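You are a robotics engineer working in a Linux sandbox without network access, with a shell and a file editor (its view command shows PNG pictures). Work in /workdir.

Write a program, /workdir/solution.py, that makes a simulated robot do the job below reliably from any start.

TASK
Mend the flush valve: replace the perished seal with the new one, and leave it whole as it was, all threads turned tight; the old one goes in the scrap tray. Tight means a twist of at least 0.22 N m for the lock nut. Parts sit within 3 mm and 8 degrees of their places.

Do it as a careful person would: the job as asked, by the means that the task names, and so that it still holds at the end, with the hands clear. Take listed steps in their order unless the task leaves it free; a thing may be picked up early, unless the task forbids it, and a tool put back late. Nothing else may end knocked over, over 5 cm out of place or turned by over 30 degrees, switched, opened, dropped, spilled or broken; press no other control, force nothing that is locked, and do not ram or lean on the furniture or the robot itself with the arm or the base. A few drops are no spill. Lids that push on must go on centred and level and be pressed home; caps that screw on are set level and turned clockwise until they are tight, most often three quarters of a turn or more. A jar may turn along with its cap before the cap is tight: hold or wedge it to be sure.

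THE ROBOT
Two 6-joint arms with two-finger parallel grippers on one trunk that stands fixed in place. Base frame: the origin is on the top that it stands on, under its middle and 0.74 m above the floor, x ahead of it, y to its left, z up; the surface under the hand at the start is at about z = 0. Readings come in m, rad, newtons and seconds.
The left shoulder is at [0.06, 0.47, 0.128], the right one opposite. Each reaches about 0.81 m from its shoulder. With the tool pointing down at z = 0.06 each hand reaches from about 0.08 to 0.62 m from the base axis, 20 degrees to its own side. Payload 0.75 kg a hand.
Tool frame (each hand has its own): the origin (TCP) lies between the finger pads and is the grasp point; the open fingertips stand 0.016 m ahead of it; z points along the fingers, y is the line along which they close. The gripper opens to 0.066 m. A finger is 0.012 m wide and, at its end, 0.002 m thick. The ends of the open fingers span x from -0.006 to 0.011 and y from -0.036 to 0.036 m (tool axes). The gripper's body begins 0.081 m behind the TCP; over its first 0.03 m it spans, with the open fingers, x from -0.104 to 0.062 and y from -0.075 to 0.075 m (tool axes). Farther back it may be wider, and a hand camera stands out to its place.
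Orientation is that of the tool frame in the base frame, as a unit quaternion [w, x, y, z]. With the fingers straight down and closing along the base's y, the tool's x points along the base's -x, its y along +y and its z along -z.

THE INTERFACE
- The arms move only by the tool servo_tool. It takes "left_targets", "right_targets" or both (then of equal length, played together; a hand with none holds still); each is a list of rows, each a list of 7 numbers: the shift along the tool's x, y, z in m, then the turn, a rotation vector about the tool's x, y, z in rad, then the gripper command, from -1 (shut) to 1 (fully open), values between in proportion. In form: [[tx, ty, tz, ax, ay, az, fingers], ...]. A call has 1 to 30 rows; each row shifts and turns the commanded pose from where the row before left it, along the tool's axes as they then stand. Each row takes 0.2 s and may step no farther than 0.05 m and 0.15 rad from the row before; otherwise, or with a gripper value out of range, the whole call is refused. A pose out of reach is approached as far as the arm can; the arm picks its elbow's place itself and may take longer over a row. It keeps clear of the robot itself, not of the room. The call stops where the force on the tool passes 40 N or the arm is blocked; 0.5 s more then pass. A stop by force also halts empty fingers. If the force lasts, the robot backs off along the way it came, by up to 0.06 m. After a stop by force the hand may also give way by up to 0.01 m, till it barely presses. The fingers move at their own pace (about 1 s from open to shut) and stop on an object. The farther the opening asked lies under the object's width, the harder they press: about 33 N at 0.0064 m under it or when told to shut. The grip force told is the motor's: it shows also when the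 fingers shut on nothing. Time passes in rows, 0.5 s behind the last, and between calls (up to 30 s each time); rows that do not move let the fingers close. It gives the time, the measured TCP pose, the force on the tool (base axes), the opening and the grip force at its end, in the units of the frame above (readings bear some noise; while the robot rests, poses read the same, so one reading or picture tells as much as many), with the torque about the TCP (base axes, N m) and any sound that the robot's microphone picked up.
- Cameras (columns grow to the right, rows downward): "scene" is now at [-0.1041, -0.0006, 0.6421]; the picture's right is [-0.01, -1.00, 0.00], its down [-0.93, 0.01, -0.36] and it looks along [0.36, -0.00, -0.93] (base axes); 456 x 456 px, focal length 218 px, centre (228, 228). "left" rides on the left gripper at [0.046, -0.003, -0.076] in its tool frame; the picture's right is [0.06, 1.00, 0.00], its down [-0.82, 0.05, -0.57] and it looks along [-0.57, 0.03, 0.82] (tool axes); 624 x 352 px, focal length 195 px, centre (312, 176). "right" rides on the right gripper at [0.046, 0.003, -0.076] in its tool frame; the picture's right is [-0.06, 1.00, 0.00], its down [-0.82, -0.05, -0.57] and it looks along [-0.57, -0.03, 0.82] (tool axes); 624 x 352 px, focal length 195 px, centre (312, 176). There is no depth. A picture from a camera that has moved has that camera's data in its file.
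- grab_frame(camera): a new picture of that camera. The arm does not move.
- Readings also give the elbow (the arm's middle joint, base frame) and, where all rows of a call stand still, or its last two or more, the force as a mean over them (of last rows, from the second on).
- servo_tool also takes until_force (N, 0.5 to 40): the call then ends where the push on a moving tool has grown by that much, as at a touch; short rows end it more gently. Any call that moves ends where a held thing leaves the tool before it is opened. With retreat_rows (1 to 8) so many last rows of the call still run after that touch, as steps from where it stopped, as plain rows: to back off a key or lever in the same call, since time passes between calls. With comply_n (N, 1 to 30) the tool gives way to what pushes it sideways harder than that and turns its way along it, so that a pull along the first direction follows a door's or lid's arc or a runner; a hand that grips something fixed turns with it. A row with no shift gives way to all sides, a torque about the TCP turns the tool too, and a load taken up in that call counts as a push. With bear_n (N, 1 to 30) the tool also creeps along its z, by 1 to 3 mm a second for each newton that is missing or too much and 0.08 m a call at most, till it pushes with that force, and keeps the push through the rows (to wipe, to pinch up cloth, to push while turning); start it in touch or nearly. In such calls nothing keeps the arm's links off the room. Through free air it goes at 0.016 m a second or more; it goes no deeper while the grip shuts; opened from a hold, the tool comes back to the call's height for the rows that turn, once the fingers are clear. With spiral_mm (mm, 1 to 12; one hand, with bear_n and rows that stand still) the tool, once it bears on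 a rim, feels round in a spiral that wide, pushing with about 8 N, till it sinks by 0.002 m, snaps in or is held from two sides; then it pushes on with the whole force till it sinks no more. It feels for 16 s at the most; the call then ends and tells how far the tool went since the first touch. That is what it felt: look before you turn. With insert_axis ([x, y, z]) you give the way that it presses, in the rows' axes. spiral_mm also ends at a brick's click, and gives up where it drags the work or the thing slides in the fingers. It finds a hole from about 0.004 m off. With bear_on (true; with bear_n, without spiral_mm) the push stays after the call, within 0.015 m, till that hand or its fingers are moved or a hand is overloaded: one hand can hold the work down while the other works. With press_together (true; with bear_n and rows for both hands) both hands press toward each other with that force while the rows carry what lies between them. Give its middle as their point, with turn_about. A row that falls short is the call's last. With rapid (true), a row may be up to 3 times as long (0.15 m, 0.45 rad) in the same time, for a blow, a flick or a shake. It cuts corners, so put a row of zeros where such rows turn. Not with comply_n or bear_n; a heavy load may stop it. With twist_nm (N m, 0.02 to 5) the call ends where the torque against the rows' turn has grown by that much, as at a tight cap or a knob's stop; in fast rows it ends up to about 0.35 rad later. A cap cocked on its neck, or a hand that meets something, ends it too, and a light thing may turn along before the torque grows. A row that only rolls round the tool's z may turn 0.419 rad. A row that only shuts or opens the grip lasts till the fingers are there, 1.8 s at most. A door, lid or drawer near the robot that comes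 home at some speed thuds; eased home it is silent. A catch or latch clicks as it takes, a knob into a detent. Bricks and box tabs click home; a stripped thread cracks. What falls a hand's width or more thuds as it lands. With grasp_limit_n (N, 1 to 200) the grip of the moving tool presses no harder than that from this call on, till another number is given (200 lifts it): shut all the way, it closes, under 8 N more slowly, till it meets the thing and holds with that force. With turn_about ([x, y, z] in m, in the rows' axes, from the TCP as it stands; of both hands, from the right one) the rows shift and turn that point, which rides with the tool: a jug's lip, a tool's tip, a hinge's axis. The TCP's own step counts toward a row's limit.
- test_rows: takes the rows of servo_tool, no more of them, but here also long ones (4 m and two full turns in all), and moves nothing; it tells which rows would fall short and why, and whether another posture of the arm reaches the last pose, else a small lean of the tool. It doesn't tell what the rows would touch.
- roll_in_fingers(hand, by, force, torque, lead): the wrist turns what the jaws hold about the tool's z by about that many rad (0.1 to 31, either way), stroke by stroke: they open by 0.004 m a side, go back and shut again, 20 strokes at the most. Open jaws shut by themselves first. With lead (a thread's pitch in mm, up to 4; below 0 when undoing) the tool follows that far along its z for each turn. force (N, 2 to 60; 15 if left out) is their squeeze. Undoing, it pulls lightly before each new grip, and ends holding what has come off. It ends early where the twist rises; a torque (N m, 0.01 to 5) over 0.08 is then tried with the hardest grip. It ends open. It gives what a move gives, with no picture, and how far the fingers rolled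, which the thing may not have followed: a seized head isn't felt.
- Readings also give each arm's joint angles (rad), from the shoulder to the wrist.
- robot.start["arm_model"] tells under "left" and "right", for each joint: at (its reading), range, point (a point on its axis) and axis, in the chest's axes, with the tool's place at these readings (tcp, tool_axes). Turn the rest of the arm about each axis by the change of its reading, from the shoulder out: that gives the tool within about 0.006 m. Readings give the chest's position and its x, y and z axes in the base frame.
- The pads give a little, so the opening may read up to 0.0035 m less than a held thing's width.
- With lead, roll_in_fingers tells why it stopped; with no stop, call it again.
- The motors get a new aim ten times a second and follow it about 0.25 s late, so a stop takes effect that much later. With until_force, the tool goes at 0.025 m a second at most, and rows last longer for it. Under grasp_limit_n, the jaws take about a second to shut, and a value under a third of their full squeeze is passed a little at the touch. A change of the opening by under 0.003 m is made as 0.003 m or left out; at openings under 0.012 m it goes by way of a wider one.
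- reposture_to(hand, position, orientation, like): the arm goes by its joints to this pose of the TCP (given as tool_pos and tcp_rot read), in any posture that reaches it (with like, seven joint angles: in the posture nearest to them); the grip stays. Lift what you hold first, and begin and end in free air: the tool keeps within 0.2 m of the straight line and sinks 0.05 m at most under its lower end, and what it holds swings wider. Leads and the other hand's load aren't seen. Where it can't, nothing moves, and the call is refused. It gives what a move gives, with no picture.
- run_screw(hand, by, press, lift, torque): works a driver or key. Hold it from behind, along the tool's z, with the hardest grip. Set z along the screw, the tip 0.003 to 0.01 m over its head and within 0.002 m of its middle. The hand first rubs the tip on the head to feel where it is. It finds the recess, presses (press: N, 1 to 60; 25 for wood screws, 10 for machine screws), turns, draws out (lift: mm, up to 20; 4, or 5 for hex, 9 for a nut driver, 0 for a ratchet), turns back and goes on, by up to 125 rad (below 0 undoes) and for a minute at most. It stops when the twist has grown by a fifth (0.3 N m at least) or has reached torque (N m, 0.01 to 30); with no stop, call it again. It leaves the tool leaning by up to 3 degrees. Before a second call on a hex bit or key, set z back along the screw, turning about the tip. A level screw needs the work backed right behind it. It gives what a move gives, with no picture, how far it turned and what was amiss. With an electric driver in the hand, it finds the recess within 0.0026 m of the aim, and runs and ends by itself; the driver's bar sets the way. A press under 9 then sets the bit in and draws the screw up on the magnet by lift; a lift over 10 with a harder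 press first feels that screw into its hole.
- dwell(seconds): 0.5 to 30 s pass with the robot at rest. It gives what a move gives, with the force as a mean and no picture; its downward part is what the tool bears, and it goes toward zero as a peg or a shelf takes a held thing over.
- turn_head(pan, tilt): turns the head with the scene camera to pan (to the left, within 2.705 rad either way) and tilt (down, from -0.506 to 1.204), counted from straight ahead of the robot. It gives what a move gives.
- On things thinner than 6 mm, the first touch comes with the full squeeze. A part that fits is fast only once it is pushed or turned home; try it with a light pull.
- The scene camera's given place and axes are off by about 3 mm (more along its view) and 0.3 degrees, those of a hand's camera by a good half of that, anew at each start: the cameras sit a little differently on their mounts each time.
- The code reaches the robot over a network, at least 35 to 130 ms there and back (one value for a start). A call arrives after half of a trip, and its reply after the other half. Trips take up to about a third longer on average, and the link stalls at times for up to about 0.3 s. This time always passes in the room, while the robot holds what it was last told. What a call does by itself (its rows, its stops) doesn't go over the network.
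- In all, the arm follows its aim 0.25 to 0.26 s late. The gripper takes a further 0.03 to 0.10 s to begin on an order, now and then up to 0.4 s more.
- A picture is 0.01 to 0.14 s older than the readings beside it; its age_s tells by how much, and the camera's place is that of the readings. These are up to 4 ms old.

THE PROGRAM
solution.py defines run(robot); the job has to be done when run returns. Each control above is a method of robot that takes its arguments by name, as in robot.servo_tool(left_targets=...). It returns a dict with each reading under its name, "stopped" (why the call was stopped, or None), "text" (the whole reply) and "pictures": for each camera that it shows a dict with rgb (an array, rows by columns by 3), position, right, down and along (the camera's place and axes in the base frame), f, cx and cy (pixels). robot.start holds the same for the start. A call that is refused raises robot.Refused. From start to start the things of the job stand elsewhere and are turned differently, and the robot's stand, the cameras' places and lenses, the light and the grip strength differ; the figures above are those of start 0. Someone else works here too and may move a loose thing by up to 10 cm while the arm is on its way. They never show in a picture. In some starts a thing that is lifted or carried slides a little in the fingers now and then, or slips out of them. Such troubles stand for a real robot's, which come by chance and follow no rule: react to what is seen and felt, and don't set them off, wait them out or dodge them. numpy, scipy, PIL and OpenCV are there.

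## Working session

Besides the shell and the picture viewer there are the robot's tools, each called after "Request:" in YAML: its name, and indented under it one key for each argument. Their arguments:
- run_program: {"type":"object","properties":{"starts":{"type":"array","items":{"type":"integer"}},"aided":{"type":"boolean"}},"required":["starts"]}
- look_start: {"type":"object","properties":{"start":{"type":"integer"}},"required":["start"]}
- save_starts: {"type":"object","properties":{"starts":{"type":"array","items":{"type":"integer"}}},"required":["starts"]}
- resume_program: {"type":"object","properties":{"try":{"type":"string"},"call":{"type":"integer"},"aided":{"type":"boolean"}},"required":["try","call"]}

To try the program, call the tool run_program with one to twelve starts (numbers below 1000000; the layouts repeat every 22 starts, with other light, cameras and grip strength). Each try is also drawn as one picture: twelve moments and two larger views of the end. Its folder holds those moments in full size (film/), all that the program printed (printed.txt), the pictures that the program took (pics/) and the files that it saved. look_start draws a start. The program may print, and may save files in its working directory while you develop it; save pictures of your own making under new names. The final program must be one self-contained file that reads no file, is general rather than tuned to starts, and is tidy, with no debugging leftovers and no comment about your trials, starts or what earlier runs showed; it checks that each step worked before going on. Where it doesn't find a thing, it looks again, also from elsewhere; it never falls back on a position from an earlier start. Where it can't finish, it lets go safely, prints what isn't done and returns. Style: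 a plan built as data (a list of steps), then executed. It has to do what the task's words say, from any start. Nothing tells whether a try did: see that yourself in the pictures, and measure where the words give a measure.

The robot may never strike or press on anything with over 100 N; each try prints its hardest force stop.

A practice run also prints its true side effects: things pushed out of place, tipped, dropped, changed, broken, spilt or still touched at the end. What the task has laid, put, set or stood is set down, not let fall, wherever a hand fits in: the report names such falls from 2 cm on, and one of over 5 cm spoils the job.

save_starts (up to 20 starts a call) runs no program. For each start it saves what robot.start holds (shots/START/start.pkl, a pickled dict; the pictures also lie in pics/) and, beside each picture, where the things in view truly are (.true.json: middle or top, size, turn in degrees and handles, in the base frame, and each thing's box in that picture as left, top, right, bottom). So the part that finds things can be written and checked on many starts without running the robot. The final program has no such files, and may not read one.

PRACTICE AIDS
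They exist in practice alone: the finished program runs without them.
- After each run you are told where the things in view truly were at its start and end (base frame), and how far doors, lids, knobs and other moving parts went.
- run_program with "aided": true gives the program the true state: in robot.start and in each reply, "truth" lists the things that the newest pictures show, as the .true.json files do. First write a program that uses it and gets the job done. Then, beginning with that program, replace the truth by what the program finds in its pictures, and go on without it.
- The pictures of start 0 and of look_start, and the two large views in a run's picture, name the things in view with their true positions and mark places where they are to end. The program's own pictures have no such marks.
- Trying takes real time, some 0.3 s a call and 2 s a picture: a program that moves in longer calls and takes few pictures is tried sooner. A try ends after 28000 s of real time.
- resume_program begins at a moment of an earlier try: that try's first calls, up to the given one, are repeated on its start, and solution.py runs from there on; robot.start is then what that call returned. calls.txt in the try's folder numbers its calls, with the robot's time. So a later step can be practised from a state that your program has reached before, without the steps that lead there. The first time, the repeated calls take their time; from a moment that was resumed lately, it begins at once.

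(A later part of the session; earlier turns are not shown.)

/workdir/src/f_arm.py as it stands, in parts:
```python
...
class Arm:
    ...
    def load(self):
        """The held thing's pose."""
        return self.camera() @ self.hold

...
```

```bash
cd /workdir && for s in 2 4 5 6 8 9 13 14 15 16; do echo "== $s"; awk '/STEP 9 /{f=1} /STEP 10 /{f=0} f' runs/013_start$s/printed.txt | awk '/settle/{n++} n>=2' | head -8 | cut -c1-150; done
```

```text
== 2
[316 401s]   settle 1 calls [-2.1 -5.  -2.8] -> [-0.2  0.4 -0.4] lean [ 2.5 -1.4 -0.6]
[317 402s]   move* [  44.9 -148.1  186.9] miss [ 2.4  2.5 -0. ] F [0.5 0.4 2.5] foot 179.3
[318 404s] STOPPED stopped in row 9 (right hand): the force on the tool changed by as much as was asked; the commanded pose now lies on the row's line
[318 404s]   move* [  45.1 -148.4  150.8] miss [ 2.8  2.1 22.5] F [-0.2 -1.8  0.3] foot 165.8
[319 -1s]   load new seal ov0.89 sh0.83 su7 n90 grip [ 2.   0.3 10.4] [35.7  0.2] [  39.6 -146.4  166.7] y10 t2.2 T(37 -148 167 y114 t1)
[320 406s]   move* [  45.2 -148.6  164.7] miss [2.3 1.3 9.1] F [ 5.   0.1 19.9] foot 167.2
[321 407s]   move* [  45.3 -149.4  164.6] miss [1.9 1.8 8.8] F [ 7.4  0.8 20.2] foot 166.9
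[322 408s]   move* [  42.9 -149.2  164.6] miss [-0.4  0.3  8.8] F [ 4.8 -1.  17.9] foot 166.9
== 4
[220 -1s]   settle 0 calls [-0.4  0.4  1.1] -> [-0.4  0.4  1.1] lean [0. 0. 0.]
[221 283s]   move* [  41.4 -147.7  186.7] miss [0.8 0.  1. ] F [-0.5  1.4  3.4] foot 181.0
[222 285s]   move* [  41.6 -147.8  152.2] miss [0.4 0.4 0.4] F [0.8 1.3 3.4] foot 146.0
[223 287s]   move* [  41.7 -147.9  117.1] miss [0.8 0.1 0.1] F [0.1 1.3 3.7] foot 110.6
[224 289s]   move* [  41.8 -147.9   81.8] miss [ 1.2  0.6 -0.6] F [0.5 0.7 2.9] foot 74.5
[225 291s]   move* [  41.9 -148.1   60.5] miss [0.2 0.7 1.9] F [ 2.1 -0.2  6. ] foot 55.8
[227 293s]   move [  42.1 -147.4   82.1] miss [-0.6 -1.1 -0.9] F [ 0.1 -1.2 -4.1] 
[228 -1s]   sight stand True ov0.93 sh0.66 su1 n386 moved [ 0.3 -0.3 -0.1] [  35.3 -149.    -0.5] y0 t0.2 T(35 -150 0 y90 t0)
== 5
[243 313s]   settle 1 calls [-0.3  1.8  1.9] -> [ 0.1  0.3 -0.7] lean [-1.4  1.4 -0.5]
[244 314s]   move* [  41.9 -150.   186.6] miss [ 0.7  0.6 -0.2] F [-0.1  0.5  3. ] foot 179.7
[245 316s]   move* [  42.1 -150.1  150.8] miss [0.9 0.6 1.3] F [-1.   0.1  2.6] foot 145.5
[246 319s]   move* [  42.3 -150.2  116.6] miss [ 0.1 -0.5  0.1] F [ 1.8 -0.7  2.6] foot 110.1
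[247 321s]   move* [  42.5 -150.3   81.2] miss [ 0.5 -0.7  0.2] F [-0.5  1.4  3.2] foot 74.8
[248 322s]   move* [  42.7 -150.4   60.4] miss [ 1.3 -0.3  1.5] F [ 0.6 -2.7  9. ] foot 55.2
[250 325s]   move [  43.9 -150.7   81.9] miss [ 0.3  1.6 -0.3] F [-0.1  1.1 -5. ] 
[251 -1s]   sight stand True ov0.96 sh0.80 su1 n393 moved [-0.1  0.   0.4] [  35.2 -150.7   -0.5] y-1 t0.3 T(35 -150 0 y90 t0)
== 6
[247 313s]   settle 1 calls [ 0.7 -0.9  0.9] -> [-0.   0.   0.3] lean [ 0.9  5.2 -3.8]
[248 314s]   move* [  41.2 -145.8  185.6] miss [-0.7 -1.4  0.5] F [0.1 1.3 1.6] foot 180.1
[249 317s]   move* [  41.4 -145.9  150.2] miss [ 0.8 -0.1  0.4] F [-0.7  1.   3.1] foot 144.6
[250 319s]   move* [  41.7 -146.1  114.7] miss [ 0.6 -0.3 -1.1] F [0.8 0.6 2.8] foot 107.7
[251 321s]   move* [  41.9 -146.2   77.8] miss [ 0.3 -0.7  0.3] F [1.4 1.2 2.7] foot 72.1
[252 322s]   move* [  42.  -146.3   59.4] miss [0.6 0.2 3.8] F [ 2.7 -1.2 11.9] foot 57.2
[254 325s]   move [  43.2 -145.1   78.9] miss [0.4 1.1 1.3] F [ 0.3 -0.5 -3.9] 
[255 -1s]   sight stand True ov0.96 sh0.69 su1 n386 moved [0.1 0.5 0.4] [  34.4 -147.    -0.8] y0 t0.4 T(35 -150 0 y90 t0)
== 8
[247 -1s]   settle 0 calls [ 0.2 -0.3  1. ] -> [ 0.2 -0.3  1. ] lean [0. 0. 0.]
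[248 322s]   move* [  43.7 -147.1  186.6] miss [0.7 0.8 0.1] F [0.8 0.4 3.2] foot 179.6
[249 324s]   move* [  43.9 -147.3  150.7] miss [ 0.3 -0.2  0.2] F [1.3 0.3 2.8] foot 143.8
[250 326s]   move* [  44.2 -147.5  114.9] miss [-0.2  0.5  0.3] F [ 2.  -1.   4.4] foot 108.1
[251 328s]   move* [  44.4 -147.6   79.2] miss [-0.1  0.3  0.5] F [1.2 0.9 3. ] foot 72.7
[252 330s]   move* [  44.5 -147.6   60.4] miss [-0.6 -0.1  1.6] F [1.7 0.6 4.9] foot 54.9
[254 332s]   move [  44.1 -148.    80.7] miss [ 0.1  0.4 -1.2] F [-0.4  0.2 -4.4] 
[255 -1s]   sight stand True ov0.94 sh0.66 su1 n395 moved [ 0.1 -0.4 -0.4] [  37.6 -148.8   -1. ] y0 t0.4 T(35 -150 0 y90 t0)
== 9
[228 292s]   settle 1 calls [ 0.5 -0.4  0.6] -> [ 0.2 -0.1  0.2] lean [-1.3  2.4 -0.5]
[229 294s]   move* [  35.5 -148.9  187.9] miss [-0.2 -1.3 -0.1] F [-1.   0.7  3. ] foot 180.9
[230 296s]   move* [  35.4 -148.9  153.3] miss [0.7 0.1 0.7] F [-0.8  0.6  2.3] foot 147.1
[231 298s]   move* [  35.3 -148.9  119.5] miss [ 0.4 -1.   0.4] F [-0.8  1.3  3.7] foot 113.0
[232 300s]   move* [  35.3 -149.    85.4] miss [ 0.4  0.2 -0.1] F [-0.6  1.3  2.8] foot 78.3
[233 302s]   move* [  35.2 -149.    61.7] miss [0.4 0.8 2.1] F [-0.1 -0.9  5. ] foot 56.9
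[235 304s]   move [  36.  -147.7   81.9] miss [ 1.6  0.7 -1.6] F [-1.2 -0.1 -4.4] 
[236 -1s]   sight stand True ov0.97 sh0.83 su1 n389 moved [-0.2 -0.4 -0.3] [  28.9 -149.6    0.4] y-0 t0.1 T(35 -150 0 y90 t0)
== 13
[228 -1s]   settle 0 calls [-0.5  0.1  0.9] -> [-0.5  0.1  0.9] lean [0. 0. 0.]
[229 286s]   move* [ 145.5 -153.5  188.2] miss [-0.8  0.7  0.3] F [-0.5  1.2  3.7] foot 181.0
[230 288s]   move* [ 145.4 -153.4  153.7] miss [1.2 0.6 0.3] F [0.1 0.2 3.6] foot 146.5
[231 290s]   move* [ 145.3 -153.4  119.2] miss [ 0.2 -0.6 -0.1] F [0.2 2.  3. ] foot 111.6
[232 292s]   move* [ 145.2 -153.3   84.3] miss [0.2 0.  1. ] F [0.2 0.2 3.1] foot 77.7
[233 294s]   move* [ 145.2 -153.3   62. ] miss [ 0.3 -0.   1.4] F [0.8 0.1 5.8] foot 55.9
[235 296s]   move [ 145.6 -153.2   81.6] miss [-0.6 -1.  -1.7] F [-0.6 -0.7 -3.8] 
[236 -1s]   sight stand True ov0.96 sh0.72 su1 n363 moved [-0.6 -0.1  0.1] [ 137.1 -151.2    0.2] y-0 t0.2 T(135 -150 0 y90 t0)
== 14
[222 300s]   settle 2 calls [ 1.1 -0.2  1.1] -> [0.3 0.2 1.7] lean [-0.9  4.4 -4.3]
[223 302s]   move* [  45.8 -148.8  187.5] miss [-0.2 -0.  -0.2] F [0.  1.6 1.9] foot 180.3
[224 304s]   move* [  45.8 -148.9  152.3] miss [0.3 1.1 0.5] F [0.  0.5 3.5] foot 145.7
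[225 306s]   move* [  45.7 -149.   117.8] miss [0.3 0.3 0.8] F [0.3 1.  3.3] foot 111.5
[226 308s]   move* [  45.7 -149.1   83.6] miss [0.9 0.8 0.2] F [0.5 2.1 2.2] foot 76.6
[227 310s]   move* [  45.6 -149.1   61.4] miss [ 0.4 -0.   2.1] F [2.9 0.2 7.6] foot 56.4
[229 312s]   move [  46.2 -148.7   81.7] miss [-0.7  0.1 -0.6] F [-0.6 -1.  -3.5] 
[230 -1s]   sight stand True ov0.95 sh0.58 su2 n392 moved [0.3 0.3 0.7] [  38.1 -149.2    0.1] y0 t0.1 T(35 -150 0 y90 t0)
== 15
[280 406s]   settle 4 calls [-0.2  0.9  0.6] -> [ 0.3 -0.2  0.6] lean [-8.   4.  -0.9]
[281 407s]   move* [  35.4 -149.7  185.5] miss [0.9 0.3 0.4] F [-0.5  0.9  3. ] foot 180.3
[282 410s] STOPPED stopped in row 8 (right hand): the force on the tool changed by as much as was asked; the commanded pose now lies on the row's line
[282 410s]   move* [  35.6 -149.8  150.3] miss [ 0.9 -0.1 16.7] F [-1.2 -1.6 -2. ] foot 161.6
[283 -1s]   load new seal ov0.79 sh0.73 su4 n91 grip [ 5.1  0.3 10.3] [29.1  1. ] [  25.9 -150.5  162.5] y22 t9.6 T(36 -150 149 y100 t27)
[284 411s]   move* [  38.3 -149.8  159. ] miss [-1.5 -0.7  7.5] F [ 1.  -1.7 15.7] foot 162.0
[285 413s]   move* [  40.4 -149.5  158.8] miss [-3.9 -0.9  7.9] F [ 1.4 -0.7 17. ] foot 162.4
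[286 414s]   move* [  39.9 -148.4  158.6] miss [-3.  -1.4  7.9] F [ 0.4 -2.  16.6] foot 162.5
== 16
[244 319s]   settle 2 calls [ 1.8  0.2 -0.1] -> [ 0.1 -0.8  1.3] lean [ 0.6  2.5 -3.4]
[245 320s]   move* [  40.4 -145.7  189.2] miss [0.4 0.3 0.2] F [-0.7  0.8  1.4] foot 181.4
[246 322s]   move* [  40.2 -145.8  155.1] miss [-0.1 -0.2 -0.5] F [-0.5  0.8  2.5] foot 146.5
[247 325s]   move* [  40.1 -145.7  120.2] miss [1.2 0.8 1.8] F [-1.3  0.5  3.1] foot 113.9
[248 327s]   move* [  39.9 -145.7   87.6] miss [ 0.8 -0.3 -1.5] F [1.  0.3 3. ] foot 78.0
[249 329s]   move* [  39.8 -145.7   63. ] miss [ 1.2 -0.4  2.2] F [0.9 0.2 6.7] foot 57.1
[251 331s]   move [  41.  -146.3   83.1] miss [-0.2  0.5 -1.3] F [-1.   0.4 -4.4] 
[252 -1s]   sight stand True ov0.93 sh0.60 su0 n391 moved [ 0.3  0.  -0.2] [  31.5 -146.2    0.6] y0 t0.3 T(35 -150 0 y90 t0)
```

```bash
cd /workdir && sed -n '176,262p' runs/013_start2/printed.txt | cut -c1-170
```

```text
[181 -1s]   load old seal ov0.97 sh0.62 su6 n89 grip [1.2 0.3 9.7] [36.5  0.2] [  34.7 -148.6  189.4] y0 t2.8 T(34 -150 190 y90 t0)
[181 -1s]   sight stand True ov1.00 sh0.70 su1 n130 moved [ 0.1 -0.1 -0.3] [  36.5 -149.1   -1. ] y0 t0.5 T(35 -150 0 y90 t0)
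[182 235s]   move [  42.6 -147.8  215.4] miss [-1.   1.9  0.8] F [-0.4  0.  -4.6] foot 209.9
[183 -1s]   load old seal ov1.00 sh0.65 su6 n89 grip [1.2 0.4 9.7] [36.6  0.3] [  34.1 -146.1  209.9] y1 t2.9 T(34 -148 210 y90 t1)
[185 240s]   move [304.2  -3.6  28.7] miss [ 1.8 -0.9 -1.5] F [0.3 1.4 2.5] foot 20.5
[186 -1s]   load old seal ov0.94 sh0.49 su1 n88 grip [1.6 0.3 9.3] [37.8  0.2] [299.7  -0.9  21.1] y-30 t1.5 T(299 -6 17 y59 t2)
[187 240s]   move [304.4  -3.7  15.9] miss [1.3 0.1 1.7] F [-4. -4.  4.] foot 11.7
[188 242s]   move* [304.4  -3.7  10.4] miss [ 1.6 -0.4  6.6] F [ 3.8 -1.1 10. ] foot 11.2
While trying to put the old seal in the scrap tray: something is in the way of the old seal.
[188 242s] RECOVER old seal snapshot 100
[190 244s]   move [306.   -4.1  47. ] miss [-2.5 -0.9 -4.4] F [-0.9 -0.8 -4.5] foot 36.8
[191 -1s]   load old seal ov1.00 sh0.67 su4 n89 grip [ 0.9  0.4 10.1] [35.6  0.4] [297.   -1.3  35.8] y-31 t3.7 T(297 -6 34 y59 t1)
[193 246s]   move [303.2  67.3  29.3] miss [-1.9  0.4  0.9] F [1.4 2.4 2.3] foot 22.9
[194 -1s]   load old seal ov0.97 sh0.44 su4 n88 grip [1.5 0.3 9.5] [37.7  0.4] [296.1  72.5  23.8] y-43 t3.1 T(296 68 19 y47 t4)
[195 247s]   move [303.5  67.1  16. ] miss [-1.9  0.3  1.6] F [ -8.3 -10.3   3. ] foot 11.5
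[196 248s]   move* [303.5  67.1  10.5] miss [-1.7 -0.   6.7] F [2.5 0.3 9.1] foot 11.1
While trying to put the old seal in the scrap tray: something is in the way of the old seal.
[196 248s] RECOVER old seal snapshot 101
[198 250s]   move [301.9  67.   47.2] miss [ 0.7  1.4 -4.7] F [-0.3 -0.1 -3.3] foot 36.4
[199 -1s]   load old seal ov0.97 sh0.63 su0 n89 grip [ 0.9  0.4 10.2] [35.6  0.6] [296.9  73.4  35.4] y-42 t3.6 T(297 68 32 y47 t1)
[201 252s]   move [280.1 -35.6  29.4] miss [ 2.8 -1.4  6.3] F [1.1 1.7 2.3] foot 28.3
[202 -1s]   load old seal ov0.99 sh0.57 su0 n90 grip [ 0.9  0.4 10.2] [35.5  0.5] [276.9 -33.3  28.3] y-30 t1.1 T(276 -38 24 y60 t4)
[203 253s]   move [280.1 -35.5  16.4] miss [0.2 0.4 1.7] F [-5.6 -8.1  1.1] foot 10.7
[204 254s]   move* [280.1 -35.5  10.9] miss [-0.3  1.6  6.4] F [-3.4 -8.4 11.2] foot 9.9
[206 256s]   move [282.2 -30.4  53. ] miss [-2.1 -0.8 -3.4] F [-1.  -1.  -3.5] 
[207 -1s]   sight old seal True ov1.00 sh0.60 su1 n105 moved [0.2 0.5 1.4] [273.8 -30.    0. ] y-30 t0.1 T(274 -34 0 y59 t0)
[208 262s]   move [ 300.  -422.9  320. ] miss [-3.5  1.8  5.7] F [4.7 3.4 4.2] 
[209 268s]   move [275.8 -34.6  60. ] miss [  0.    6.1 -14.1] F [-3.6 11.3 -0.1] 
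[210 -1s]   sight old seal True ov0.67 sh0.17 su4 n104 moved [-1.4 -6.1 -1.5] [274.1 -30.4   0. ] y-30 t0.1 T(274 -34 0 y59 t0)
[211 270s]   move [276.1 -35.   60. ] miss [ 1.9 -1.8  0.2] F [ 0.8 -1.8  2.5] 
[212 -1s]   sight old seal True ov0.67 sh0.16 su1 n104 moved [-0.1 -0.2  0.1] [274.2 -30.6   0. ] y-30 t0.1 T(274 -34 0 y59 t0)
[213 270s]   move [276.1 -35.2  40. ] miss [ 2.1 -1.6  0.3] F [ 1.1 -0.2  2.6] 
[214 -1s]   sight old seal False ov0.64 sh0.16 su0 n104 moved [0. 0. 0.] [274.2 -30.6   0. ] y-30 t0.1 T(274 -34 0 y59 t0)
While trying to put the old seal in the scrap tray: the old seal is not where it was.
[214 -1s] RECOVER old seal snapshot 102
[217 273s]   move [278.  -36.3 130. ] miss [-0.   0.1 -2. ] F [-2.7  8.8 -3.5] 
[218 279s]   move [300.  423.1 320. ] miss [-7.4  0.3 -0.1] F [ 4.8 -1.2  3.2] 
[220 -1s]   search old seal False  T(274 -34 0 y59 t0)
[222 -1s]   search old seal False  T(274 -34 0 y59 t0)
[224 -1s]   search old seal False  T(274 -34 0 y59 t0)
[226 288s]   move [ 300. -350.  260.] miss [ 1.9 -0.9 -2. ] F [0.9 0.5 1.3] 
[227 -1s]   search old seal True [ 137.7 -436.7    0. ] y-0 t0.0 T(274 -34 0 y59 t0)
[228 292s]   move [ 141.1 -444.7   56.2] miss [63.2 40.9 20.8] F [ 5.2  1.  -2.2] 
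[229 -1s]   sight old seal False ov0.14 sh0.10 su0 n92 moved [0. 0. 0.] [ 137.7 -436.7    0. ] y-0 t0.0 T(274 -34 0 y59 t0)
[229 -1s]   search old seal False  T(274 -34 0 y59 t0)
[230 295s]   move [ 300.  -422.9  320. ] miss [  3.7  -0.4 -12.8] F [ 1.8 -0.7  0.7] 
[232 -1s]   search old seal False  T(274 -34 0 y59 t0)
[234 -1s]   search old seal False  T(274 -34 0 y59 t0)
[236 -1s]   search old seal False  T(274 -34 0 y59 t0)
[238 303s]   move [ 300. -350.  260.] miss [  2.6 -18.7  14.8] F [-6.2 -2.6 -4.3] 
[239 -1s]   search old seal False  T(274 -34 0 y59 t0)
[240 306s]   move [ 150. -270.  260.] miss [ 20.1 -46.3 -29.1] F [1.5 0.1 1.6] 
[241 -1s]   search old seal True [275.7 -29.9   0. ] y0 t0.0 T(274 -34 0 y59 t0)
[242 310s]   move [ 300.  -422.9  320. ] miss [ 7.4 60.1 27.2] F [-4.8 -1.  -5.4] 
[243 315s]   move [283.5 -33.7  56.2] miss [ 40.7 -39.7  29.9] F [-4.6 -4.6  1.6] 
[244 -1s]   sight old seal True ov1.00 sh0.68 su1 n105 moved [-0.2 -0.2 -0.1] [275.5 -30.1   0. ] y-0 t0.0 T(274 -34 0 y59 t0)
[245 317s]   move [283.3 -33.9  56.2] miss [ 11.4 -17.2  -7.1] F [3.9 4.5 0.1] 
[246 -1s]   sight old seal True ov1.00 sh0.64 su2 n104 moved [-0.1 -0.6  0.1] [275.4 -30.5   0. ] y-0 t0.1 T(274 -34 0 y59 t0)
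[247 318s]   move [283.3 -34.4  56.2] miss [ 0.8 -0.   1.2] F [-0.2  0.6  2.1] 
[248 -1s]   sight old seal True ov1.00 sh0.66 su2 n105 moved [-0.1  0.2  0.1] [275.3 -30.5   0. ] y-0 t0.1 T(274 -34 0 y59 t0)
[249 319s]   move [283.2 -34.3  36.2] miss [ 1.  -1.6  2.5] F [-1.  -0.2  2.7] 
[250 -1s]   sight old seal True ov1.00 sh0.64 su2 n105 moved [-0.1 -0.1  0. ] [275.3 -30.6   0. ] y-0 t0.2 T(274 -34 0 y59 t0)
[251 320s]   move [283.1 -34.4  11.2] miss [ 5.4 -2.5  4.2] F [0.4 1.3 3.2] 
[252 321s]   move* [288.6 -36.9  13.9] miss [0.5 0.4 1.7] F [-4.8 -4.8  3.4] 
While trying to put the old seal in the scrap tray: the fingers missed the old seal.
[254 324s] RECOVER old seal snapshot 103
[256 326s]   move [290.1 -38.5 130. ] miss [-10.9  14.2 -10.3] F [ 0.4 -0.8 -3.6] 
[258 332s]   move [ 300.  -422.9  320. ] miss [ 11.   51.6 -20.5] F [4.1 1.9 4.1] 
[260 -1s]   search old seal False  T(260 -27 0 y64 t0)
[262 -1s]   search old seal False  T(260 -27 0 y64 t0)
[264 -1s]   search old seal False  T(260 -27 0 y64 t0)
[266 340s]   move [ 300. -350.  260.] miss [  2.7 -11.3  10.4] F [-5.2 -3.8 -4.5] 
[267 -1s]   search old seal False  T(260 -27 0 y64 t0)
[268 343s]   move [ 150. -270.  260.] miss [ 21.4 -43.4 -26.1] F [1.6 1.5 2.3] 
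[269 -1s]   search old seal True [262.9 -22.8   0. ] y-0 t0.0 T(260 -27 0 y64 t0)
[270 347s]   move [ 300.  -422.9  320. ] miss [ 6.8 61.5 24.5] F [-4.4 -0.5 -5.6] 
[271 353s]   move [264.8 -27.5  60. ] miss [ -5.6   3.9 -12.4] F [-2.7  8.3  0.4] 
[272 -1s]   sight old seal True ov0.67 sh0.16 su0 n105 moved [-2.4 -0.5 -0. ] [260.8 -23.5  -0. ] y-0 t0.0 T(260 -27 0 y64 t0)
[273 354s]   move [262.7 -28.1  60. ] miss [ 4.2 -0.7  0.9] F [ 0.7  1.3 -3.2] 
[274 -1s]   sight old seal True ov0.68 sh0.16 su5 n104 moved [ 0.3  0.1 -0. ] [261.1 -23.2  -0. ] y0 t0.0 T(260 -27 0 y64 t0)
[275 354s]   move [263.  -27.9  40. ] miss [ 1.  -2.3  3.9] F [0.1 0.1 1.5] 
[276 -1s]   sight old seal True ov0.73 sh0.19 su2 n105 moved [ 0.2 -0.4  0.3] [261.3 -23.5   0. ] y0 t0.0 T(260 -27 0 y64 t0)
[277 356s]   move [263.2 -28.1  15. ] miss [2.4 0.2 1.6] F [ 1.  -0.5  2.4] 
[278 356s]   move* [265.7 -28.   15.1] miss [-0.1  0.3  1.2] F [-3.3  8.   3.9] 
[279 358s]   take old seal w 0.0551 gf 32.4 F [-2.   2.9  7.1] T [  8.  17. -13.]
[280 359s]   move [261.9 -29.2  46.1] miss [ 0.6 -0.8 -4.6] F [-0.3 -1.6 -3.9] foot 25.5
[281 -1s]   load old seal ov0.80 sh0.22 su1 n92 grip [ 5.6  0.  17. ] [0.6 0.1] [260.4 -24.7  24.6] y0 t0.0 T(259 -28 25 y64 t1)
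```

```bash
cd /workdir && sed -n '114,142p;188,216p;260,276p' runs/013_start8/printed.txt | cut -c1-170
```

```text
[116 -1s] STEP 6 take off the cage real 867 offsets [  8.3  -3.    8.8   3.2 -29.4   8.7]
[117 165s]   move [  38. -149.  230.] miss [ 0.3 -2.2 -6.6] F [ 1.5 -6.5 -3.8] 
[118 -1s]   sight stand True ov0.90 sh0.53 su1 n590 moved [-0.3 -0.2 -0.6] [  37.9 -149.2   -0.3] y3 t0.2 T(35 -150 0 y90 t0)
[119 166s]   move [  37.7 -149.3  141.7] miss [0.9 3.  0.5] F [-0.6  1.   3.4] 
[120 -1s]   sight stand True ov0.90 sh0.55 su4 n533 moved [0.8 0.  0.7] [  38.3 -149.    -0.3] y3 t0.3 T(35 -150 0 y90 t0)
[121 168s]   move [  38.3 -149.1  116.7] miss [0.4 0.6 0.5] F [-0.7  0.5  2.1] 
[122 -1s]   sight stand True ov0.91 sh0.54 su5 n450 moved [0.  0.5 0.4] [  38.4 -148.4   -0.3] y3 t0.3 T(35 -150 0 y90 t0)
[122 -1s]   settle 0 calls [ 0.5 -0.   0.2] -> [ 0.5 -0.   0.2] lean [ 0.5 -0.4 -9.6]
[123 170s]   take cage w 0.0455 gf 33.0 F [-0.2  1.9  5.6] T [-17.  -8.  -8.]
[124 172s] STOPPED stopped in row 2 (right hand): the held thing left the tool; the commanded pose is now the measured one
While trying to take off the cage: the cage slipped out of the fingers.
[124 172s] RECOVER cage snapshot 100
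[127 177s]   move [  37.1 -148.2  232.7] miss [-0.3 -1.  -3.7] F [0.3 4.7 0. ] 
[128 -1s]   sight stand True ov0.70 sh0.37 su2 n572 moved [-0.5 -0.4 -0.6] [  38.  -148.5   -0.3] y3 t0.3 T(35 -150 0 y90 t0)
[128 -1s]   gauge cage True ov0.79 sh0.52 su1 n157 z 34.0 -> 34.6 T(36 -150 34 y91 t0)
[129 181s]   move [  37.8 -148.5  230. ] miss [0.  0.2 2.6] F [-1.   6.   1.8] 
[130 -1s]   sight stand True ov0.91 sh0.56 su5 n598 moved [ 0.3  0.2 -0.2] [  38.  -148.4   -0.3] y3 t0.3 T(35 -150 0 y90 t0)
[131 182s]   move [  38.  -148.2  142.3] miss [ 1.7  0.8 -0.1] F [0.1 1.3 2.5] 
[132 -1s]   sight stand True ov0.90 sh0.52 su5 n525 moved [ 0.8 -0.2  0.9] [  38.4 -148.2   -0.2] y3 t0.4 T(35 -150 0 y90 t0)
[133 184s]   move [  38.6 -148.1  117.4] miss [-1.5  0.1 -0.3] F [-0.9  1.4  3. ] 
[134 -1s]   sight stand True ov0.89 sh0.52 su4 n439 moved [ 0.3 -0.3 -0.5] [  38.6 -148.7   -0.3] y3 t0.4 T(35 -150 0 y90 t0)
[135 185s]   settle 1 calls [-1.7  0.3  0.2] -> [-0.2 -0.3 -0. ] lean [-4.3 -5.8 14.1]
[136 187s]   take cage w 0.0455 gf 32.6 F [-0.2 -0.5  0.6] T [18.  2.  0.]
[137 188s]   move [  38.  -148.4  137. ] miss [-0.7 -0.9  0.3] F [ 1.2  1.1 -4.7] foot 54.3
[138 -1s]   load cage ov0.67 sh0.46 su2 n149 grip [ 0.2 -0.  83. ] [ 0.1 -0. ] [  37.6 -149.8   54.3] y3 t0.5 T(35 -151 54 y91 t0)
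[139 192s]   move [  36.8 -148.   292.7] miss [-0.9 -0.1 -1.2] F [ 0.7 -5.5 -5.1] foot 208.5
[140 -1s]   load cage ov0.93 sh0.54 su1 n149 grip [ 0.1  0.1 84.1] [ 0.2 -0.2] [  36.3 -148.7  207.4] y3 t0.5 T(35 -150 208 y91 t0)
[141 197s]   move [ 330.3 -339.6  106.1] miss [-1.7  0.2 -2. ] F [-1.5  2.1  2.8] foot 20.0
[142 -1s]   load cage ov0.86 sh0.64 su1 n150 grip [ 0.2 -0.1 84. ] [ 0.2 -0. ] [ 327.5 -339.4   20.1] y9 t0.5 T(322 -343 17 y97 t1)
[183 244s]   move [  44.6 -147.3  196.2] miss [ 0.5 -0.5 -0.1] F [-0.4  0.8 -3.3] foot 190.1
[184 -1s]   load old seal ov0.92 sh0.55 su3 n88 grip [ 1.2 -0.1  9.5] [37.3  0.3] [  37.9 -148.5  189.8] y1 t1.6 T(35 -151 190 y90 t0)
[184 -1s]   sight stand True ov1.00 sh0.64 su1 n130 moved [ 0.1  0.1 -0.3] [  38.7 -148.3   -0.8] y0 t0.4 T(35 -150 0 y90 t0)
[185 246s]   move [  44.6 -147.1  215.5] miss [-0.3 -1.   1.1] F [ 1.  -0.1 -3.7] foot 210.3
[186 -1s]   load old seal ov0.97 sh0.59 su7 n88 grip [ 1.1 -0.   9.6] [36.2  0.4] [  37.1 -148.6  210.2] y1 t3.0 T(35 -151 211 y90 t0)
[188 250s]   move [304.1  -3.1  28.8] miss [ 0.3  2.8 -3.3] F [0.3 0.2 2.2] foot 18.7
[189 -1s]   load old seal ov0.94 sh0.42 su1 n88 grip [ 1.6 -0.1  9.1] [38.1  0.3] [298.2   2.8  19.5] y-31 t2.4 T(295 -1 14 y59 t3)
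[190 251s]   move [304.5  -3.2  15.9] miss [-3.7  2.3  0.7] F [-0.9  1.4  3.5] foot 10.9
[191 252s]   move* [304.5  -3.2  10.4] miss [-3.4  2.2  6.9] F [ 0.2  0.  11.9] foot 11.7
While trying to put the old seal in the scrap tray: something is in the way of the old seal.
[191 252s] RECOVER old seal snapshot 101
[193 255s]   move [301.   -1.   47.3] miss [-1.  -1.9 -7.1] F [ 0.2 -0.1 -3.9] foot 34.6
[194 -1s]   load old seal ov0.98 sh0.59 su1 n88 grip [ 1.6 -0.1  9.1] [38.1  0.3] [293.5   0.2  34.6] y-30 t1.0 T(291 -3 32 y60 t1)
[196 257s]   move [268.8  65.5  27.8] miss [1.3 2.3 3.4] F [0.4 0.1 2.2] foot 25.4
[197 -1s]   load old seal ov0.98 sh0.50 su1 n88 grip [ 1.5 -0.1  9.3] [37.7  0.3] [263.3  70.4  25.2] y-24 t0.4 T(261 67 21 y65 t1)
[198 258s]   move [268.7  65.5  16. ] miss [ 1.1 -0.6  2.1] F [8.4 8.4 6.4] foot 12.1
[199 259s]   move* [268.7  65.5  10.5] miss [ 1.1 -0.7  7.3] F [ 7.3  6.6 10.1] foot 11.8
While trying to put the old seal in the scrap tray: something is in the way of the old seal.
[199 259s] RECOVER old seal snapshot 102
[201 261s]   move [269.8  64.8  47.7] miss [-1.6 -1.7 -5.9] F [ 0.2  0.1 -4.9] foot 35.9
[202 -1s]   load old seal ov0.96 sh0.57 su6 n89 grip [ 0.7  0.1 10.2] [35.4  1.5] [261.5  65.8  34.7] y-24 t3.5 T(259 62 32 y66 t1)
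[204 264s]   move [272.1 -47.3  29.6] miss [-0.5 -2.8  5.8] F [0.4 0.6 2.1] foot 27.7
[205 -1s]   load old seal ov0.96 sh0.47 su0 n89 grip [ 0.8  0.  10.1] [35.5  1.4] [265.6 -46.8  27.9] y-29 t1.0 T(261 -51 24 y61 t4)
[206 265s]   move [272.1 -47.2  16.8] miss [0.4 0.8 0.9] F [-4.1 -6.8  1.6] foot 10.3
[207 266s]   move* [272.1 -47.2  11.3] miss [1.2 0.8 6.1] F [-0.9 -3.2 11.4] foot 10.1
[209 269s]   move [275.4 -43.2  53.3] miss [-0.9  0.4 -4.4] F [-0.6  0.1 -5.4] 
[210 -1s]   sight old seal True ov1.00 sh0.52 su1 n105 moved [0.2 0.9 1.1] [267.3 -42.4   0. ] y-30 t0.1 T(264 -46 0 y59 t0)
[211 274s]   move [ 299.9 -423.2  320. ] miss [-0.5 -1.5 -1.2] F [4.5 2.3 4.2] 
[212 280s]   move [269.2 -47.1  60. ] miss [  0.2   4.5 -12.7] F [-1.5  6.7  0.2] 
[254 332s]   move [  44.1 -148.    80.7] miss [ 0.1  0.4 -1.2] F [-0.4  0.2 -4.4] 
[255 -1s]   sight stand True ov0.94 sh0.66 su1 n395 moved [ 0.1 -0.4 -0.4] [  37.6 -148.8   -1. ] y0 t0.4 T(35 -150 0 y90 t0)
[255 -1s]   gauge new seal True ov0.87 sh0.67 su0 n82 z 54.9 -> 55.8 T(34 -149 56 y130 t0)
[255 -1s] STEP 10 put on the tube real 1469 offsets [ 14.1  -1.    6.    1.  -27.5  65.9]
[256 338s]   move [ 290.2 -430.   134. ] miss [-3.6  2.  -4.9] F [0.  0.9 1.6] 
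[257 -1s]   sight tube False ov0.00 sh0.00 su0 n160 moved [0. 0. 0.] [ 290.2 -430.     0. ] y-6 t0.0 T(205 -458 0 y81 t0)
[257 -1s]   search tube False  T(205 -458 0 y81 t0)
[258 341s]   move [ 299.9 -423.2  320. ] miss [ 0.4 -2.7  0.5] F [-3.8 -0.8 -4.7] 
[260 -1s]   search tube False  T(205 -458 0 y81 t0)
[262 -1s]   search tube False  T(205 -458 0 y81 t0)
[264 -1s]   search tube False  T(205 -458 0 y81 t0)
[266 350s]   move [ 300. -350.  260.] miss [ 1.  -0.3  1.5] F [-5.5 -3.7 -3.6] 
[267 -1s]   search tube True [ 211.6 -456.4    0. ] y0 t0.0 T(205 -458 0 y81 t0)
[268 353s]   move [ 211.6 -456.4  134. ] miss [-0.8  1.6  0.7] F [3.  2.4 1.8] 
[269 -1s]   sight tube True ov0.95 sh0.65 su0 n161 moved [1.7 1.  0.2] [ 213.2 -455.4    0. ] y0 t0.0 T(205 -458 0 y81 t0)
[270 355s]   move [ 213.2 -455.4  114. ] miss [-0.8  0.  -0.8] F [1.  1.4 2.6] 
[271 -1s]   sight tube True ov0.93 sh0.63 su2 n160 moved [-0.  -0.1  0.5] [ 213.  -455.5    0. ] y-0 t0.0 T(205 -458 0 y81 t0)
```

```bash
cd /workdir && sed -n '132,143p' runs/013_start13/printed.txt | cut -c1-170; echo; sed -n '12,30p;425,445p;474,515p' runs/013_start6/printed.txt | cut -c1-170
```

```text
[136 -1s]   load cage ov0.74 sh0.53 su2 n146 grip [ 0.1  0.  81.7] [0.2 0.1] [ 138.3 -155.4   52. ] y2 t0.2 T(135 -152 52 y91 t0)
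[137 175s]   move [ 139.8 -152.9  291.7] miss [-1.2  0.5 -0.6] F [-2.3 -7.  -5.3] foot 209.4
[138 -1s]   load cage ov0.96 sh0.74 su0 n146 grip [ 0.1  0.  82. ] [0.2 0. ] [ 137.8 -153.1  209. ] y3 t0.5 T(133 -149 209 y91 t1)
[139 180s]   move [ 258.3 -412.   104. ] miss [2.6 3.8 4.3] F [-0.1  1.   3.2] foot 26.3
[140 -1s]   load cage ov0.94 sh0.65 su0 n147 grip [ 0.1 -0.  82.1] [0.2 0.1] [ 262.  -406.7   26.3] y-57 t1.5 T(261 -405 27 y31 t2)
[141 181s] EASED right 0.0464 0.3
[141 181s]   move [ 258.3 -412.    86.1] miss [0.  0.8 0.6] F [0.5 0.6 2.8] foot 4.6
[142 182s]   move* [ 258.3 -412.    80.6] miss [ 0.7 -0.6  0.8] F [ 1.9 -1.3  7.1] foot -0.7
[144 184s]   move [ 258.8 -412.7  115.5] miss [-1.1 -1.7  0.7] F [ 0.1 -0.5 -4.2] 
[145 -1s]   sight cage True ov0.91 sh0.79 su3 n183 moved [ 0.7  0.1 -1.2] [ 259.9 -412.5   -0.2] y-57 t0.0 T(259 -410 0 y29 t0)
[145 -1s] STEP 7 take off the tube real 994 offsets [  7.3   0.1  10.7 -34.   -7.5  53.8]
[146 188s]   move [ 139.  -153.2  230. ] miss [ 1.7 -0.1 -6.4] F [-0.7 -6.6 -3.7] 

[6 14s]   move [  33.7 -147.8  216. ] miss [ 2.3 -0.   0.5] F [0.4 1.4 3.3] 
[7 -1s]   sight stand True ov0.97 sh0.67 su6 n547 moved [ 0.3 -0.1  0.7] [  33.6 -147.9   -0. ] y3 t0.0 T(35 -150 0 y90 t0)
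[8 16s]   move [  33.5 -147.8  191. ] miss [-2.4  0.2  1.6] F [1.  0.3 2.9] 
[9 -1s]   sight stand True ov0.94 sh0.66 su2 n535 moved [0.1 0.2 0.4] [  33.6 -147.5   -0. ] y3 t0.0 T(35 -150 0 y90 t0)
[10 16s]   move [  33.5 -147.5  191. ] miss [-0.9  0.2 -0.3] F [-1.8  5.8  0.4] 
[10 16s]   settle 1 calls [-2.5  0.   1.2] -> [-0.9  0.2 -0.3] lean [ 1.  -4.2  0.3]
[12 -1s]   sight stand True ov0.94 sh0.60 su9 n497 moved [-0.4 -0.4 -0.1] [  33.6 -147.6   -0. ] y3 t0.1 T(35 -150 0 y90 t0)
[12 -1s]   gauge nut True ov0.90 sh0.56 su3 n88 z 173.0 -> 171.9 T(35 -150 173 y90 t0)
[13 19s]   move [  34.1 -149.4  189.9] miss [ 0.1 -1.5 -1. ] F [-0.2  2.8  2.2] 
[14 19s]   settle 2 calls [-0.1  0.6  1.9] -> [-0.  -0.4 -1.6] lean [4.5 0.1 2. ]
While trying to unscrew the nut and take it off: the fingers missed the nut.
[16 22s] RECOVER nut snapshot 100
[20 32s]   move [  33.4 -147.6  233. ] miss [ 0.7 -2.8  4. ] F [-1.  -2.  -3.3] 
[21 -1s]   sight stand True ov0.90 sh0.61 su8 n490 moved [-0.1  0.  -0.5] [  33.6 -147.2   -0. ] y2 t0.1 T(35 -150 0 y90 t0)
[21 -1s]   gauge nut True ov0.97 sh0.44 su1 n87 z 171.9 -> 173.2 T(35 -150 173 y90 t0)
[22 35s]   move [  33.4 -147.2  236.2] miss [ 0.8  3.6 -2. ] F [-0.1 -2.4 -0.9] 
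[23 -1s]   sight stand True ov0.97 sh0.63 su2 n560 moved [ 0.1 -0.2 -0.1] [  33.6 -147.5   -0. ] y2 t0.1 T(35 -150 0 y90 t0)
[24 36s]   move [  33.4 -147.5  216.2] miss [ 1.1 -0.6 -0.6] F [0.6 5.9 2.8] 
[25 -1s]   sight stand True ov0.95 sh0.67 su0 n544 moved [-0.1  0.1 -0. ] [  33.6 -147.5   -0. ] y2 t0.1 T(35 -150 0 y90 t0)
[425 535s]   roll 5.787 {'twist_nm': 0.2} got 5.772 F [-0.5 -1.4  3.6] T [ 17. -42.   8.] w 0.0298
[428 -1s]   sight stand True ov0.97 sh0.64 su1 n477 moved [ 0.1  0.5 -0.1] [  34.3 -147.6   -1.1] y0 t0.4 T(35 -150 0 y90 t0)
[428 -1s]   gauge nut True ov0.95 sh0.51 su1 n88 z 174.4 -> 174.5 T(35 -150 175 y89 t0)
[430 541s]   settle 2 calls [-1.3 -0.4 -1.5] -> [-0.3  0.1 -1.5] lean [ 4.3  1.9 -3.3]
[431 542s]   take nut w 0.03 gf 32.8 F [ 0.2 -1.1 -0.1] T [15.  9.  4.]
[432 542s]   move* [  33.  -147.9  187.4] miss [-0.   0.   2.9] F [0.1 2.5 8.3] foot 173.8
[433 545s]   roll 3.330 {'twist_nm': 0.2} got 3.318 F [0.6 0.6 1.6] T [  6. -31.  23.] w 0.03
[434 550s]   roll 2.460 {'pace': 0.1, 'twist_nm': 0.15} got 2.471 F [0.8 0.2 5.9] T [ 12. -20.  11.] w 0.0298
[437 -1s]   sight stand True ov0.95 sh0.60 su0 n494 moved [-0.  -0.1  0. ] [  34.3 -147.7   -1.1] y0 t0.5 T(35 -150 0 y90 t0)
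[437 -1s]   gauge nut True ov0.86 sh0.48 su5 n88 z 173.3 -> 172.6 T(35 -150 174 y118 t0)
[438 556s]   move [  33.1 -147.2  189.5] miss [-0.6  0.1 -1.2] F [ 0.7 -5.5 -3.1] 
[438 556s]   settle 1 calls [-0.5 -1.1 -2. ] -> [-0.6  0.1 -1.2] lean [2.3 3.7 5. ]
[439 557s] STOPPED stopped in row 1 (right hand): the held thing left the tool; the commanded pose is now the measured one
[439 557s]   take nut w 0.03 gf 32.4 F [ 0.6 -0.1  0. ] T [ 6. 24. -3.]
[440 558s]   move* [  33.5 -146.9  186.9] miss [-0.   0.1  3.3] F [0.5 4.2 9.1] foot 172.3
[441 562s] STOPPED stopped in row 12 (right hand): the torque grew by the amount asked; the commanded pose is now the measured one
[441 562s]   roll 5.783 {'pace': 0.1, 'twist_nm': 0.15} got 1.068 F [ 0.4 -1.1 -0.3] T [ 15.   7. -12.] w 0.03
[444 -1s]   sight stand True ov0.95 sh0.63 su1 n495 moved [-0.   0.3  0.3] [  34.3 -147.5   -0.9] y-0 t0.4 T(35 -150 0 y90 t0)
[444 -1s]   gauge nut True ov0.90 sh0.52 su1 n87 z 172.4 -> 172.7 T(35 -150 173 y57 t0)
[445 566s]   move [  33.8 -145.   189.9] miss [ 0.1 -0.1 -0.6] F [ 0.  -5.8 -3. ] 
[445 566s]   settle 1 calls [-0.3 -2.9 -0.2] -> [ 0.1 -0.1 -0.6] lean [ 0.2 -1.2  4. ]
[475 589s]   roll 0.020 {} got 0.021 F [ 0.  -5.2 12. ] T [-14. -49.  16.] w 0.03
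[476 589s]   roll 0.020 {} got 0.030 F [ 0.3 -5.  13.1] T [ -9. -21.  17.] w 0.03
[477 590s]   roll 0.020 {} got 0.014 F [ 0.1 -4.7 12.8] T [ -6. -36.  16.] w 0.03
[481 -1s]   sight stand True ov0.95 sh0.64 su0 n480 moved [ 0.4  0.4 -0. ] [  34.5 -147.4   -0.5] y0 t0.3 T(35 -150 0 y90 t0)
[481 -1s]   gauge nut True ov0.88 sh0.53 su1 n88 z 173.2 -> 172.2 T(35 -150 173 y33 t0)
[481 -1s]   settle 0 calls [ 0.3 -0.3 -0.4] -> [ 0.3 -0.3 -0.4] lean [10.6 -5.2 -0. ]
[482 594s]   take nut w 0.03 gf 33.3 F [-0.2  0.5  1. ] T [ 6. -5.  6.]
[483 595s]   move* [  33.4 -145.1  180.8] miss [ 0.4 -0.3  8.8] F [-1.9  0.  21. ] foot 171.4
[484 596s]   roll 0.020 {} got 0.011 F [ 0.8 -0.7 21.1] T [-64. -13.  25.] w 0.03
[485 596s]   roll 0.020 {} got 0.014 F [ 1.1 -4.6 17. ] T [-30. -13.  25.] w 0.03
[486 597s]   roll 0.020 {} got 0.012 F [ 1.5 -7.4 17.5] T [-15. -33.  35.] w 0.03
[487 598s]   roll 0.020 {} got 0.021 F [ 0.6 -4.3 19.7] T [-21. -48.  28.] w 0.03
[488 599s]   roll 0.020 {} got 0.017 F [ 0.6 -5.4 16.4] T [-20. -57.  34.] w 0.03
[489 599s]   roll 0.020 {} got 0.021 F [-0.6 -5.3 18.3] T [-21. -52.  36.] w 0.03
[490 600s]   roll 0.020 {} got 0.023 F [ 1.9 -7.5 15.9] T [-19. -51.  32.] w 0.03
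[491 601s]   roll 0.020 {} got 0.019 F [ 0.  -2.6 21.3] T [-42. -56.  32.] w 0.03
[492 602s]   roll 0.020 {} got 0.019 F [ 0.6 -4.5 20.1] T [-53. -58.  33.] w 0.0302
[493 602s]   roll 0.020 {} got 0.020 F [-1.  -3.4 21. ] T [-57. -64.  32.] w 0.0302
[494 603s]   roll 0.020 {} got 0.019 F [ 0.3 -3.7 21.5] T [-59. -50.  39.] w 0.0302
[495 604s]   roll 0.020 {} got 0.022 F [ 0.5 -3.3 20.6] T [-56. -53.  34.] w 0.0302
While trying to screw the nut on tight: the nut does not get tight.
[496 605s] RECOVER nut snapshot 101
[500 609s]   move [  33.2 -146.9  232.5] miss [-1.5 -1.3 -2.2] F [ 0.3 -5.4 -3.7] 
[501 -1s]   sight stand True ov0.90 sh0.61 su0 n488 moved [-0.1 -0.1 -0. ] [  34.4 -147.5   -0.6] y-0 t0.4 T(35 -150 0 y90 t0)
[501 -1s]   gauge nut True ov0.91 sh0.52 su2 n87 z 171.7 -> 172.0 T(35 -150 173 y22 t0)
[502 612s]   move [  33.4 -147.1  234.4] miss [0.7 2.1 2.2] F [-0.4  1.  -1.6] 
[503 -1s]   sight stand True ov0.94 sh0.64 su6 n556 moved [-0.2 -0.2 -0.4] [  34.4 -147.7   -0.9] y-0 t0.4 T(35 -150 0 y90 t0)
[504 613s]   move [  33.2 -147.2  214.1] miss [-0.2 -0.5 -0.6] F [1.  1.7 2.8] 
[505 -1s]   sight stand True ov0.95 sh0.63 su0 n549 moved [-0.1 -0.1  0. ] [  34.3 -147.7   -0.9] y-0 t0.4 T(35 -150 0 y90 t0)
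[506 614s]   move [  33.3 -147.2  189.1] miss [ 1.8 -0.3  0.3] F [-0.3  0.   3. ] 
[507 -1s]   sight stand True ov0.95 sh0.68 su4 n531 moved [0.5 0.4 0.3] [  34.6 -147.4   -0.8] y-0 t0.4 T(35 -150 0 y90 t0)
[509 616s]   settle 2 calls [ 1.4 -0.7 -0.1] -> [-0.   0.8 -1.3] lean [ 3.2 -1.  -3.4]
[511 -1s]   sight stand True ov0.95 sh0.65 su12 n516 moved [-0.5 -0.  -0. ] [  34.3 -147.5   -0.8] y-0 t0.4 T(35 -150 0 y90 t0)
[511 -1s]   gauge nut True ov0.92 sh0.59 su14 n87 z 172.0 -> 171.9 T(35 -150 173 y22 t0)
[513 620s]   settle 2 calls [ 0.3  1.  -1.4] -> [ 0.4 -0.1 -1.4] lean [-1.9  0.7  3. ]
While trying to screw the nut on tight: the fingers missed the nut.
[515 623s] RECOVER nut snapshot 102
[519 635s]   move [  32.8 -147.   232.2] miss [0.8 0.9 2.1] F [-0.3  3.1 -0.8] 
[520 -1s]   sight stand True ov0.89 sh0.61 su1 n487 moved [ 0.2 -0.  -0. ] [  34.4 -147.5   -0.8] y-0 t0.4 T(35 -150 0 y90 t0)
[520 -1s]   gauge nut True ov0.95 sh0.43 su0 n87 z 171.9 -> 173.2 T(35 -150 173 y22 t0)
[521 639s]   move [  33.3 -147.1  235.4] miss [-1.6 -1.  -1.1] F [-0.8  6.1  2.1] 
[522 -1s]   sight stand True ov0.97 sh0.66 su1 n553 moved [-0.   0.1 -0.1] [  34.4 -147.5   -0.8] y-0 t0.4 T(35 -150 0 y90 t0)
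```

```bash
cd /workdir && cat dev/rec.py; python3 - <<'E'
import pickle
r=pickle.load(open('runs/013_start2/rec.pkl','rb'))
for n in (228,230,318):
    name,kw,rep=r['log'][n-1]; print(n,name,rep['text'][:900]); print()
E
```

```text
# recorded runs: frames with camera data and truth
import pickle, glob, json, sys, os, time, zlib
for f in sorted(glob.glob('/workdir/src/[a-y]*.py')): exec(open(f).read())
np.set_printoptions(precision=2, suppress=True, linewidth=220)
TN = {'nut': 'lock nut', 'head': 'valve head', 'float': 'half-flush float', 'cage': 'valve cage', 'tube': 'lift tube', 'old seal': 'perished seal', 'new seal': 'new seal', 'stand': 'flush valve stand', 'tray': 'scrap tray'}
def frames(run):
    d = pickle.load(open('/workdir/runs/%s/rec.pkl' % run, 'rb'))
    files = [f for f in sorted(glob.glob('/workdir/runs/%s/pics/*.png' % run)) if not os.path.basename(f).startswith('000')]
    grabs = [(i + 1, kw['camera'], r) for i, (n, kw, r) in enumerate(d['log']) if n == 'grab_frame']
    out = {}
    for (call, cam, r), f in zip(grabs, files):
        assert cam in f, (call, cam, f)
        out[call] = dict(cam=cam, file=f, pic=r['pictures'][cam], truth={t['name']: t for t in r.get('truth') or [] if 'centre' in t}, reply=r)
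    return out
def picture(fr): return dict(fr['pic'], rgb=cv2.imread(fr['file'])[..., ::-1].copy())
def balanced(view):
    rgb = view.rgb.astype(np.float32) / 255
    hue, saturation, value = cv2.split(cv2.cvtColor(rgb, cv2.COLOR_RGB2HSV))
    table = (abs(hue - 118) < 45) & (abs(saturation - 0.2) < 0.1) & (value > 0.25)
    scale = (0.87, 1.0, 0.835) / np.median(rgb[table], axis=0)
    return cv2.cvtColor((rgb * scale).astype(np.float32), cv2.COLOR_RGB2HSV)
if __name__ == '__main__' and sys.argv[1:] == ['hsv']:
    for f, pts in (('shots/30/pics/000_scene', [(257, 278), (258, 285)]), ('shots/37/pics/000_scene', [(270, 258), (266, 265)]), ('runs/012_start12/pics/247_scene', [(268, 258), (262, 268), (280, 252)])):
        p = json.load(open(f + '.json')); p['rgb'] = cv2.imread(f + '.png')[..., ::-1].copy(); h = balanced(View(p, camera_pose(p)))
        print(f, [h[v, u] for u, v in pts])
    for run in ('012_start7', '012_start10', '012_start12'):
        F = frames(run); L = open('runs/%s/printed.txt' % run).read().split('\n')
        for l in L:
            if 'gauge' in l and 'nut' not in l and 'LENIENT' not in l:
                c = int(l[1:].split()[0]); p = picture(F[c]); v = View(p, camera_pose(p)); h = balanced(v); print(run, l[:90], F[c]['file'][-13:])
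228 servo_tool time_s: 291.6
left_tool_pos: [0.2972, 0.4244, 0.3216]
left_tcp_rot: [0.022, 0.121, 0.992, 0.008]
left_contact_force: [1.3, -0.9, 1.9]
left_ft_torque: [0.02, -0.02, 0.04]
left_grip_width: 0.0661
left_grip_force: 0.0
left_joint angles: [0.206, -0.368, 0.0, 1.628, -0.019, 1.84, -0.045]
left_elbow: [0.0089, 0.481, 0.4289]
right_tool_pos: [0.1991, -0.4093, 0.0771]
right_tcp_rot: [-0.272, 0.202, 0.937, 0.084]
right_contact_force: [5.2, 1.0, -2.2]
right_ft_torque: [0.01, -0.12, 0.1]
right_grip_width: 0.0661
right_grip_force: 0.2
right_joint angles: [0.031, -0.19, 0.0, 2.445, 0.291, 1.403, 0.332]
right_elbow: [0.062, -0.4699, 0.4339]
right hand out of reach, approached as far as the arm can: row 16 (row 16: the arm would meet the robot's body; short by 0.006 m and 0.052 rad)
right joints allow a turn about the tool's z of: [0.0, -1.745]
chest position: [0.0, 0.0001, 0.128]
chest axes: [[1.0, 0.0

230 servo_tool time_s: 295.3
left_tool_pos: [0.297, 0.4245, 0.3216]
left_tcp_rot: [0.022, 0.121, 0.992, 0.008]
left_contact_force: [1.7, -0.3, 1.4]
left_ft_torque: [0.03, 0.02, 0.06]
left_grip_width: 0.0661
left_grip_force: 0.0
left_joint angles: [0.206, -0.368, 0.0, 1.628, -0.019, 1.84, -0.045]
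left_elbow: [0.0082, 0.4809, 0.429]
right_tool_pos: [0.3015, -0.4301, 0.3042]
right_tcp_rot: [-0.017, -0.104, 0.994, -0.027]
right_contact_force: [1.8, -0.7, 0.7]
right_ft_torque: [0.0, 0.08, -0.06]
right_grip_width: 0.0661
right_grip_force: 0.0
right_joint angles: [0.206, -0.323, 0.0, 1.649, -0.052, 1.854, -0.017]
right_elbow: [0.0219, -0.478, 0.4311]
right joints allow a turn about the tool's z of: [2.967, -2.967]
chest position: [0.0, 0.0001, 0.128]
chest axes: [[1.0, 0.0, 0.0], [0.0, 1.0, 0.0], [0.0, 0.0, 1.0]]
head pan, tilt: [0.002, 1.201]

318 servo_tool time_s: 404.2
left_tool_pos: [0.3053, 0.4192, 0.322]
left_tcp_rot: [0.015, 0.141, 0.99, 0.003]
left_contact_force: [-0.5, 0.2, -0.3]
left_ft_torque: [0.05, -0.01, -0.06]
left_grip_width: 0.0661
left_grip_force: 0.0
left_joint angles: [0.211, -0.332, 0.0, 1.595, -0.009, 1.848, -0.077]
left_elbow: [0.0199, 0.479, 0.4311]
right_tool_pos: [0.0495, -0.1525, 0.17]
right_tcp_rot: [-0.341, -0.018, 0.939, -0.031]
right_contact_force: [-0.2, -1.8, 0.3]
right_ft_torque: [0.06, 0.01, -0.08]
right_grip_width: 0.0563
right_grip_force: 27.4
right_joint angles: [1.23, 0.035, 0.0, 1.887, 0.618, 1.571, 1.08]
right_elbow: [0.0831, -0.404, 0.4259]
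right joints allow a turn about the tool's z of: [1.92, -4.014]
chest position: [0.0, 0.0001, 0.128]
chest axes: [[1.0, 0.0, 0.0], [0.0, 1.0, 0.0], [0.0, 0.0, 1.0]]
head pan, tilt: [0.0, 1.201]
stopped in row 9 (right hand): the force on the tool changed by as muc
```

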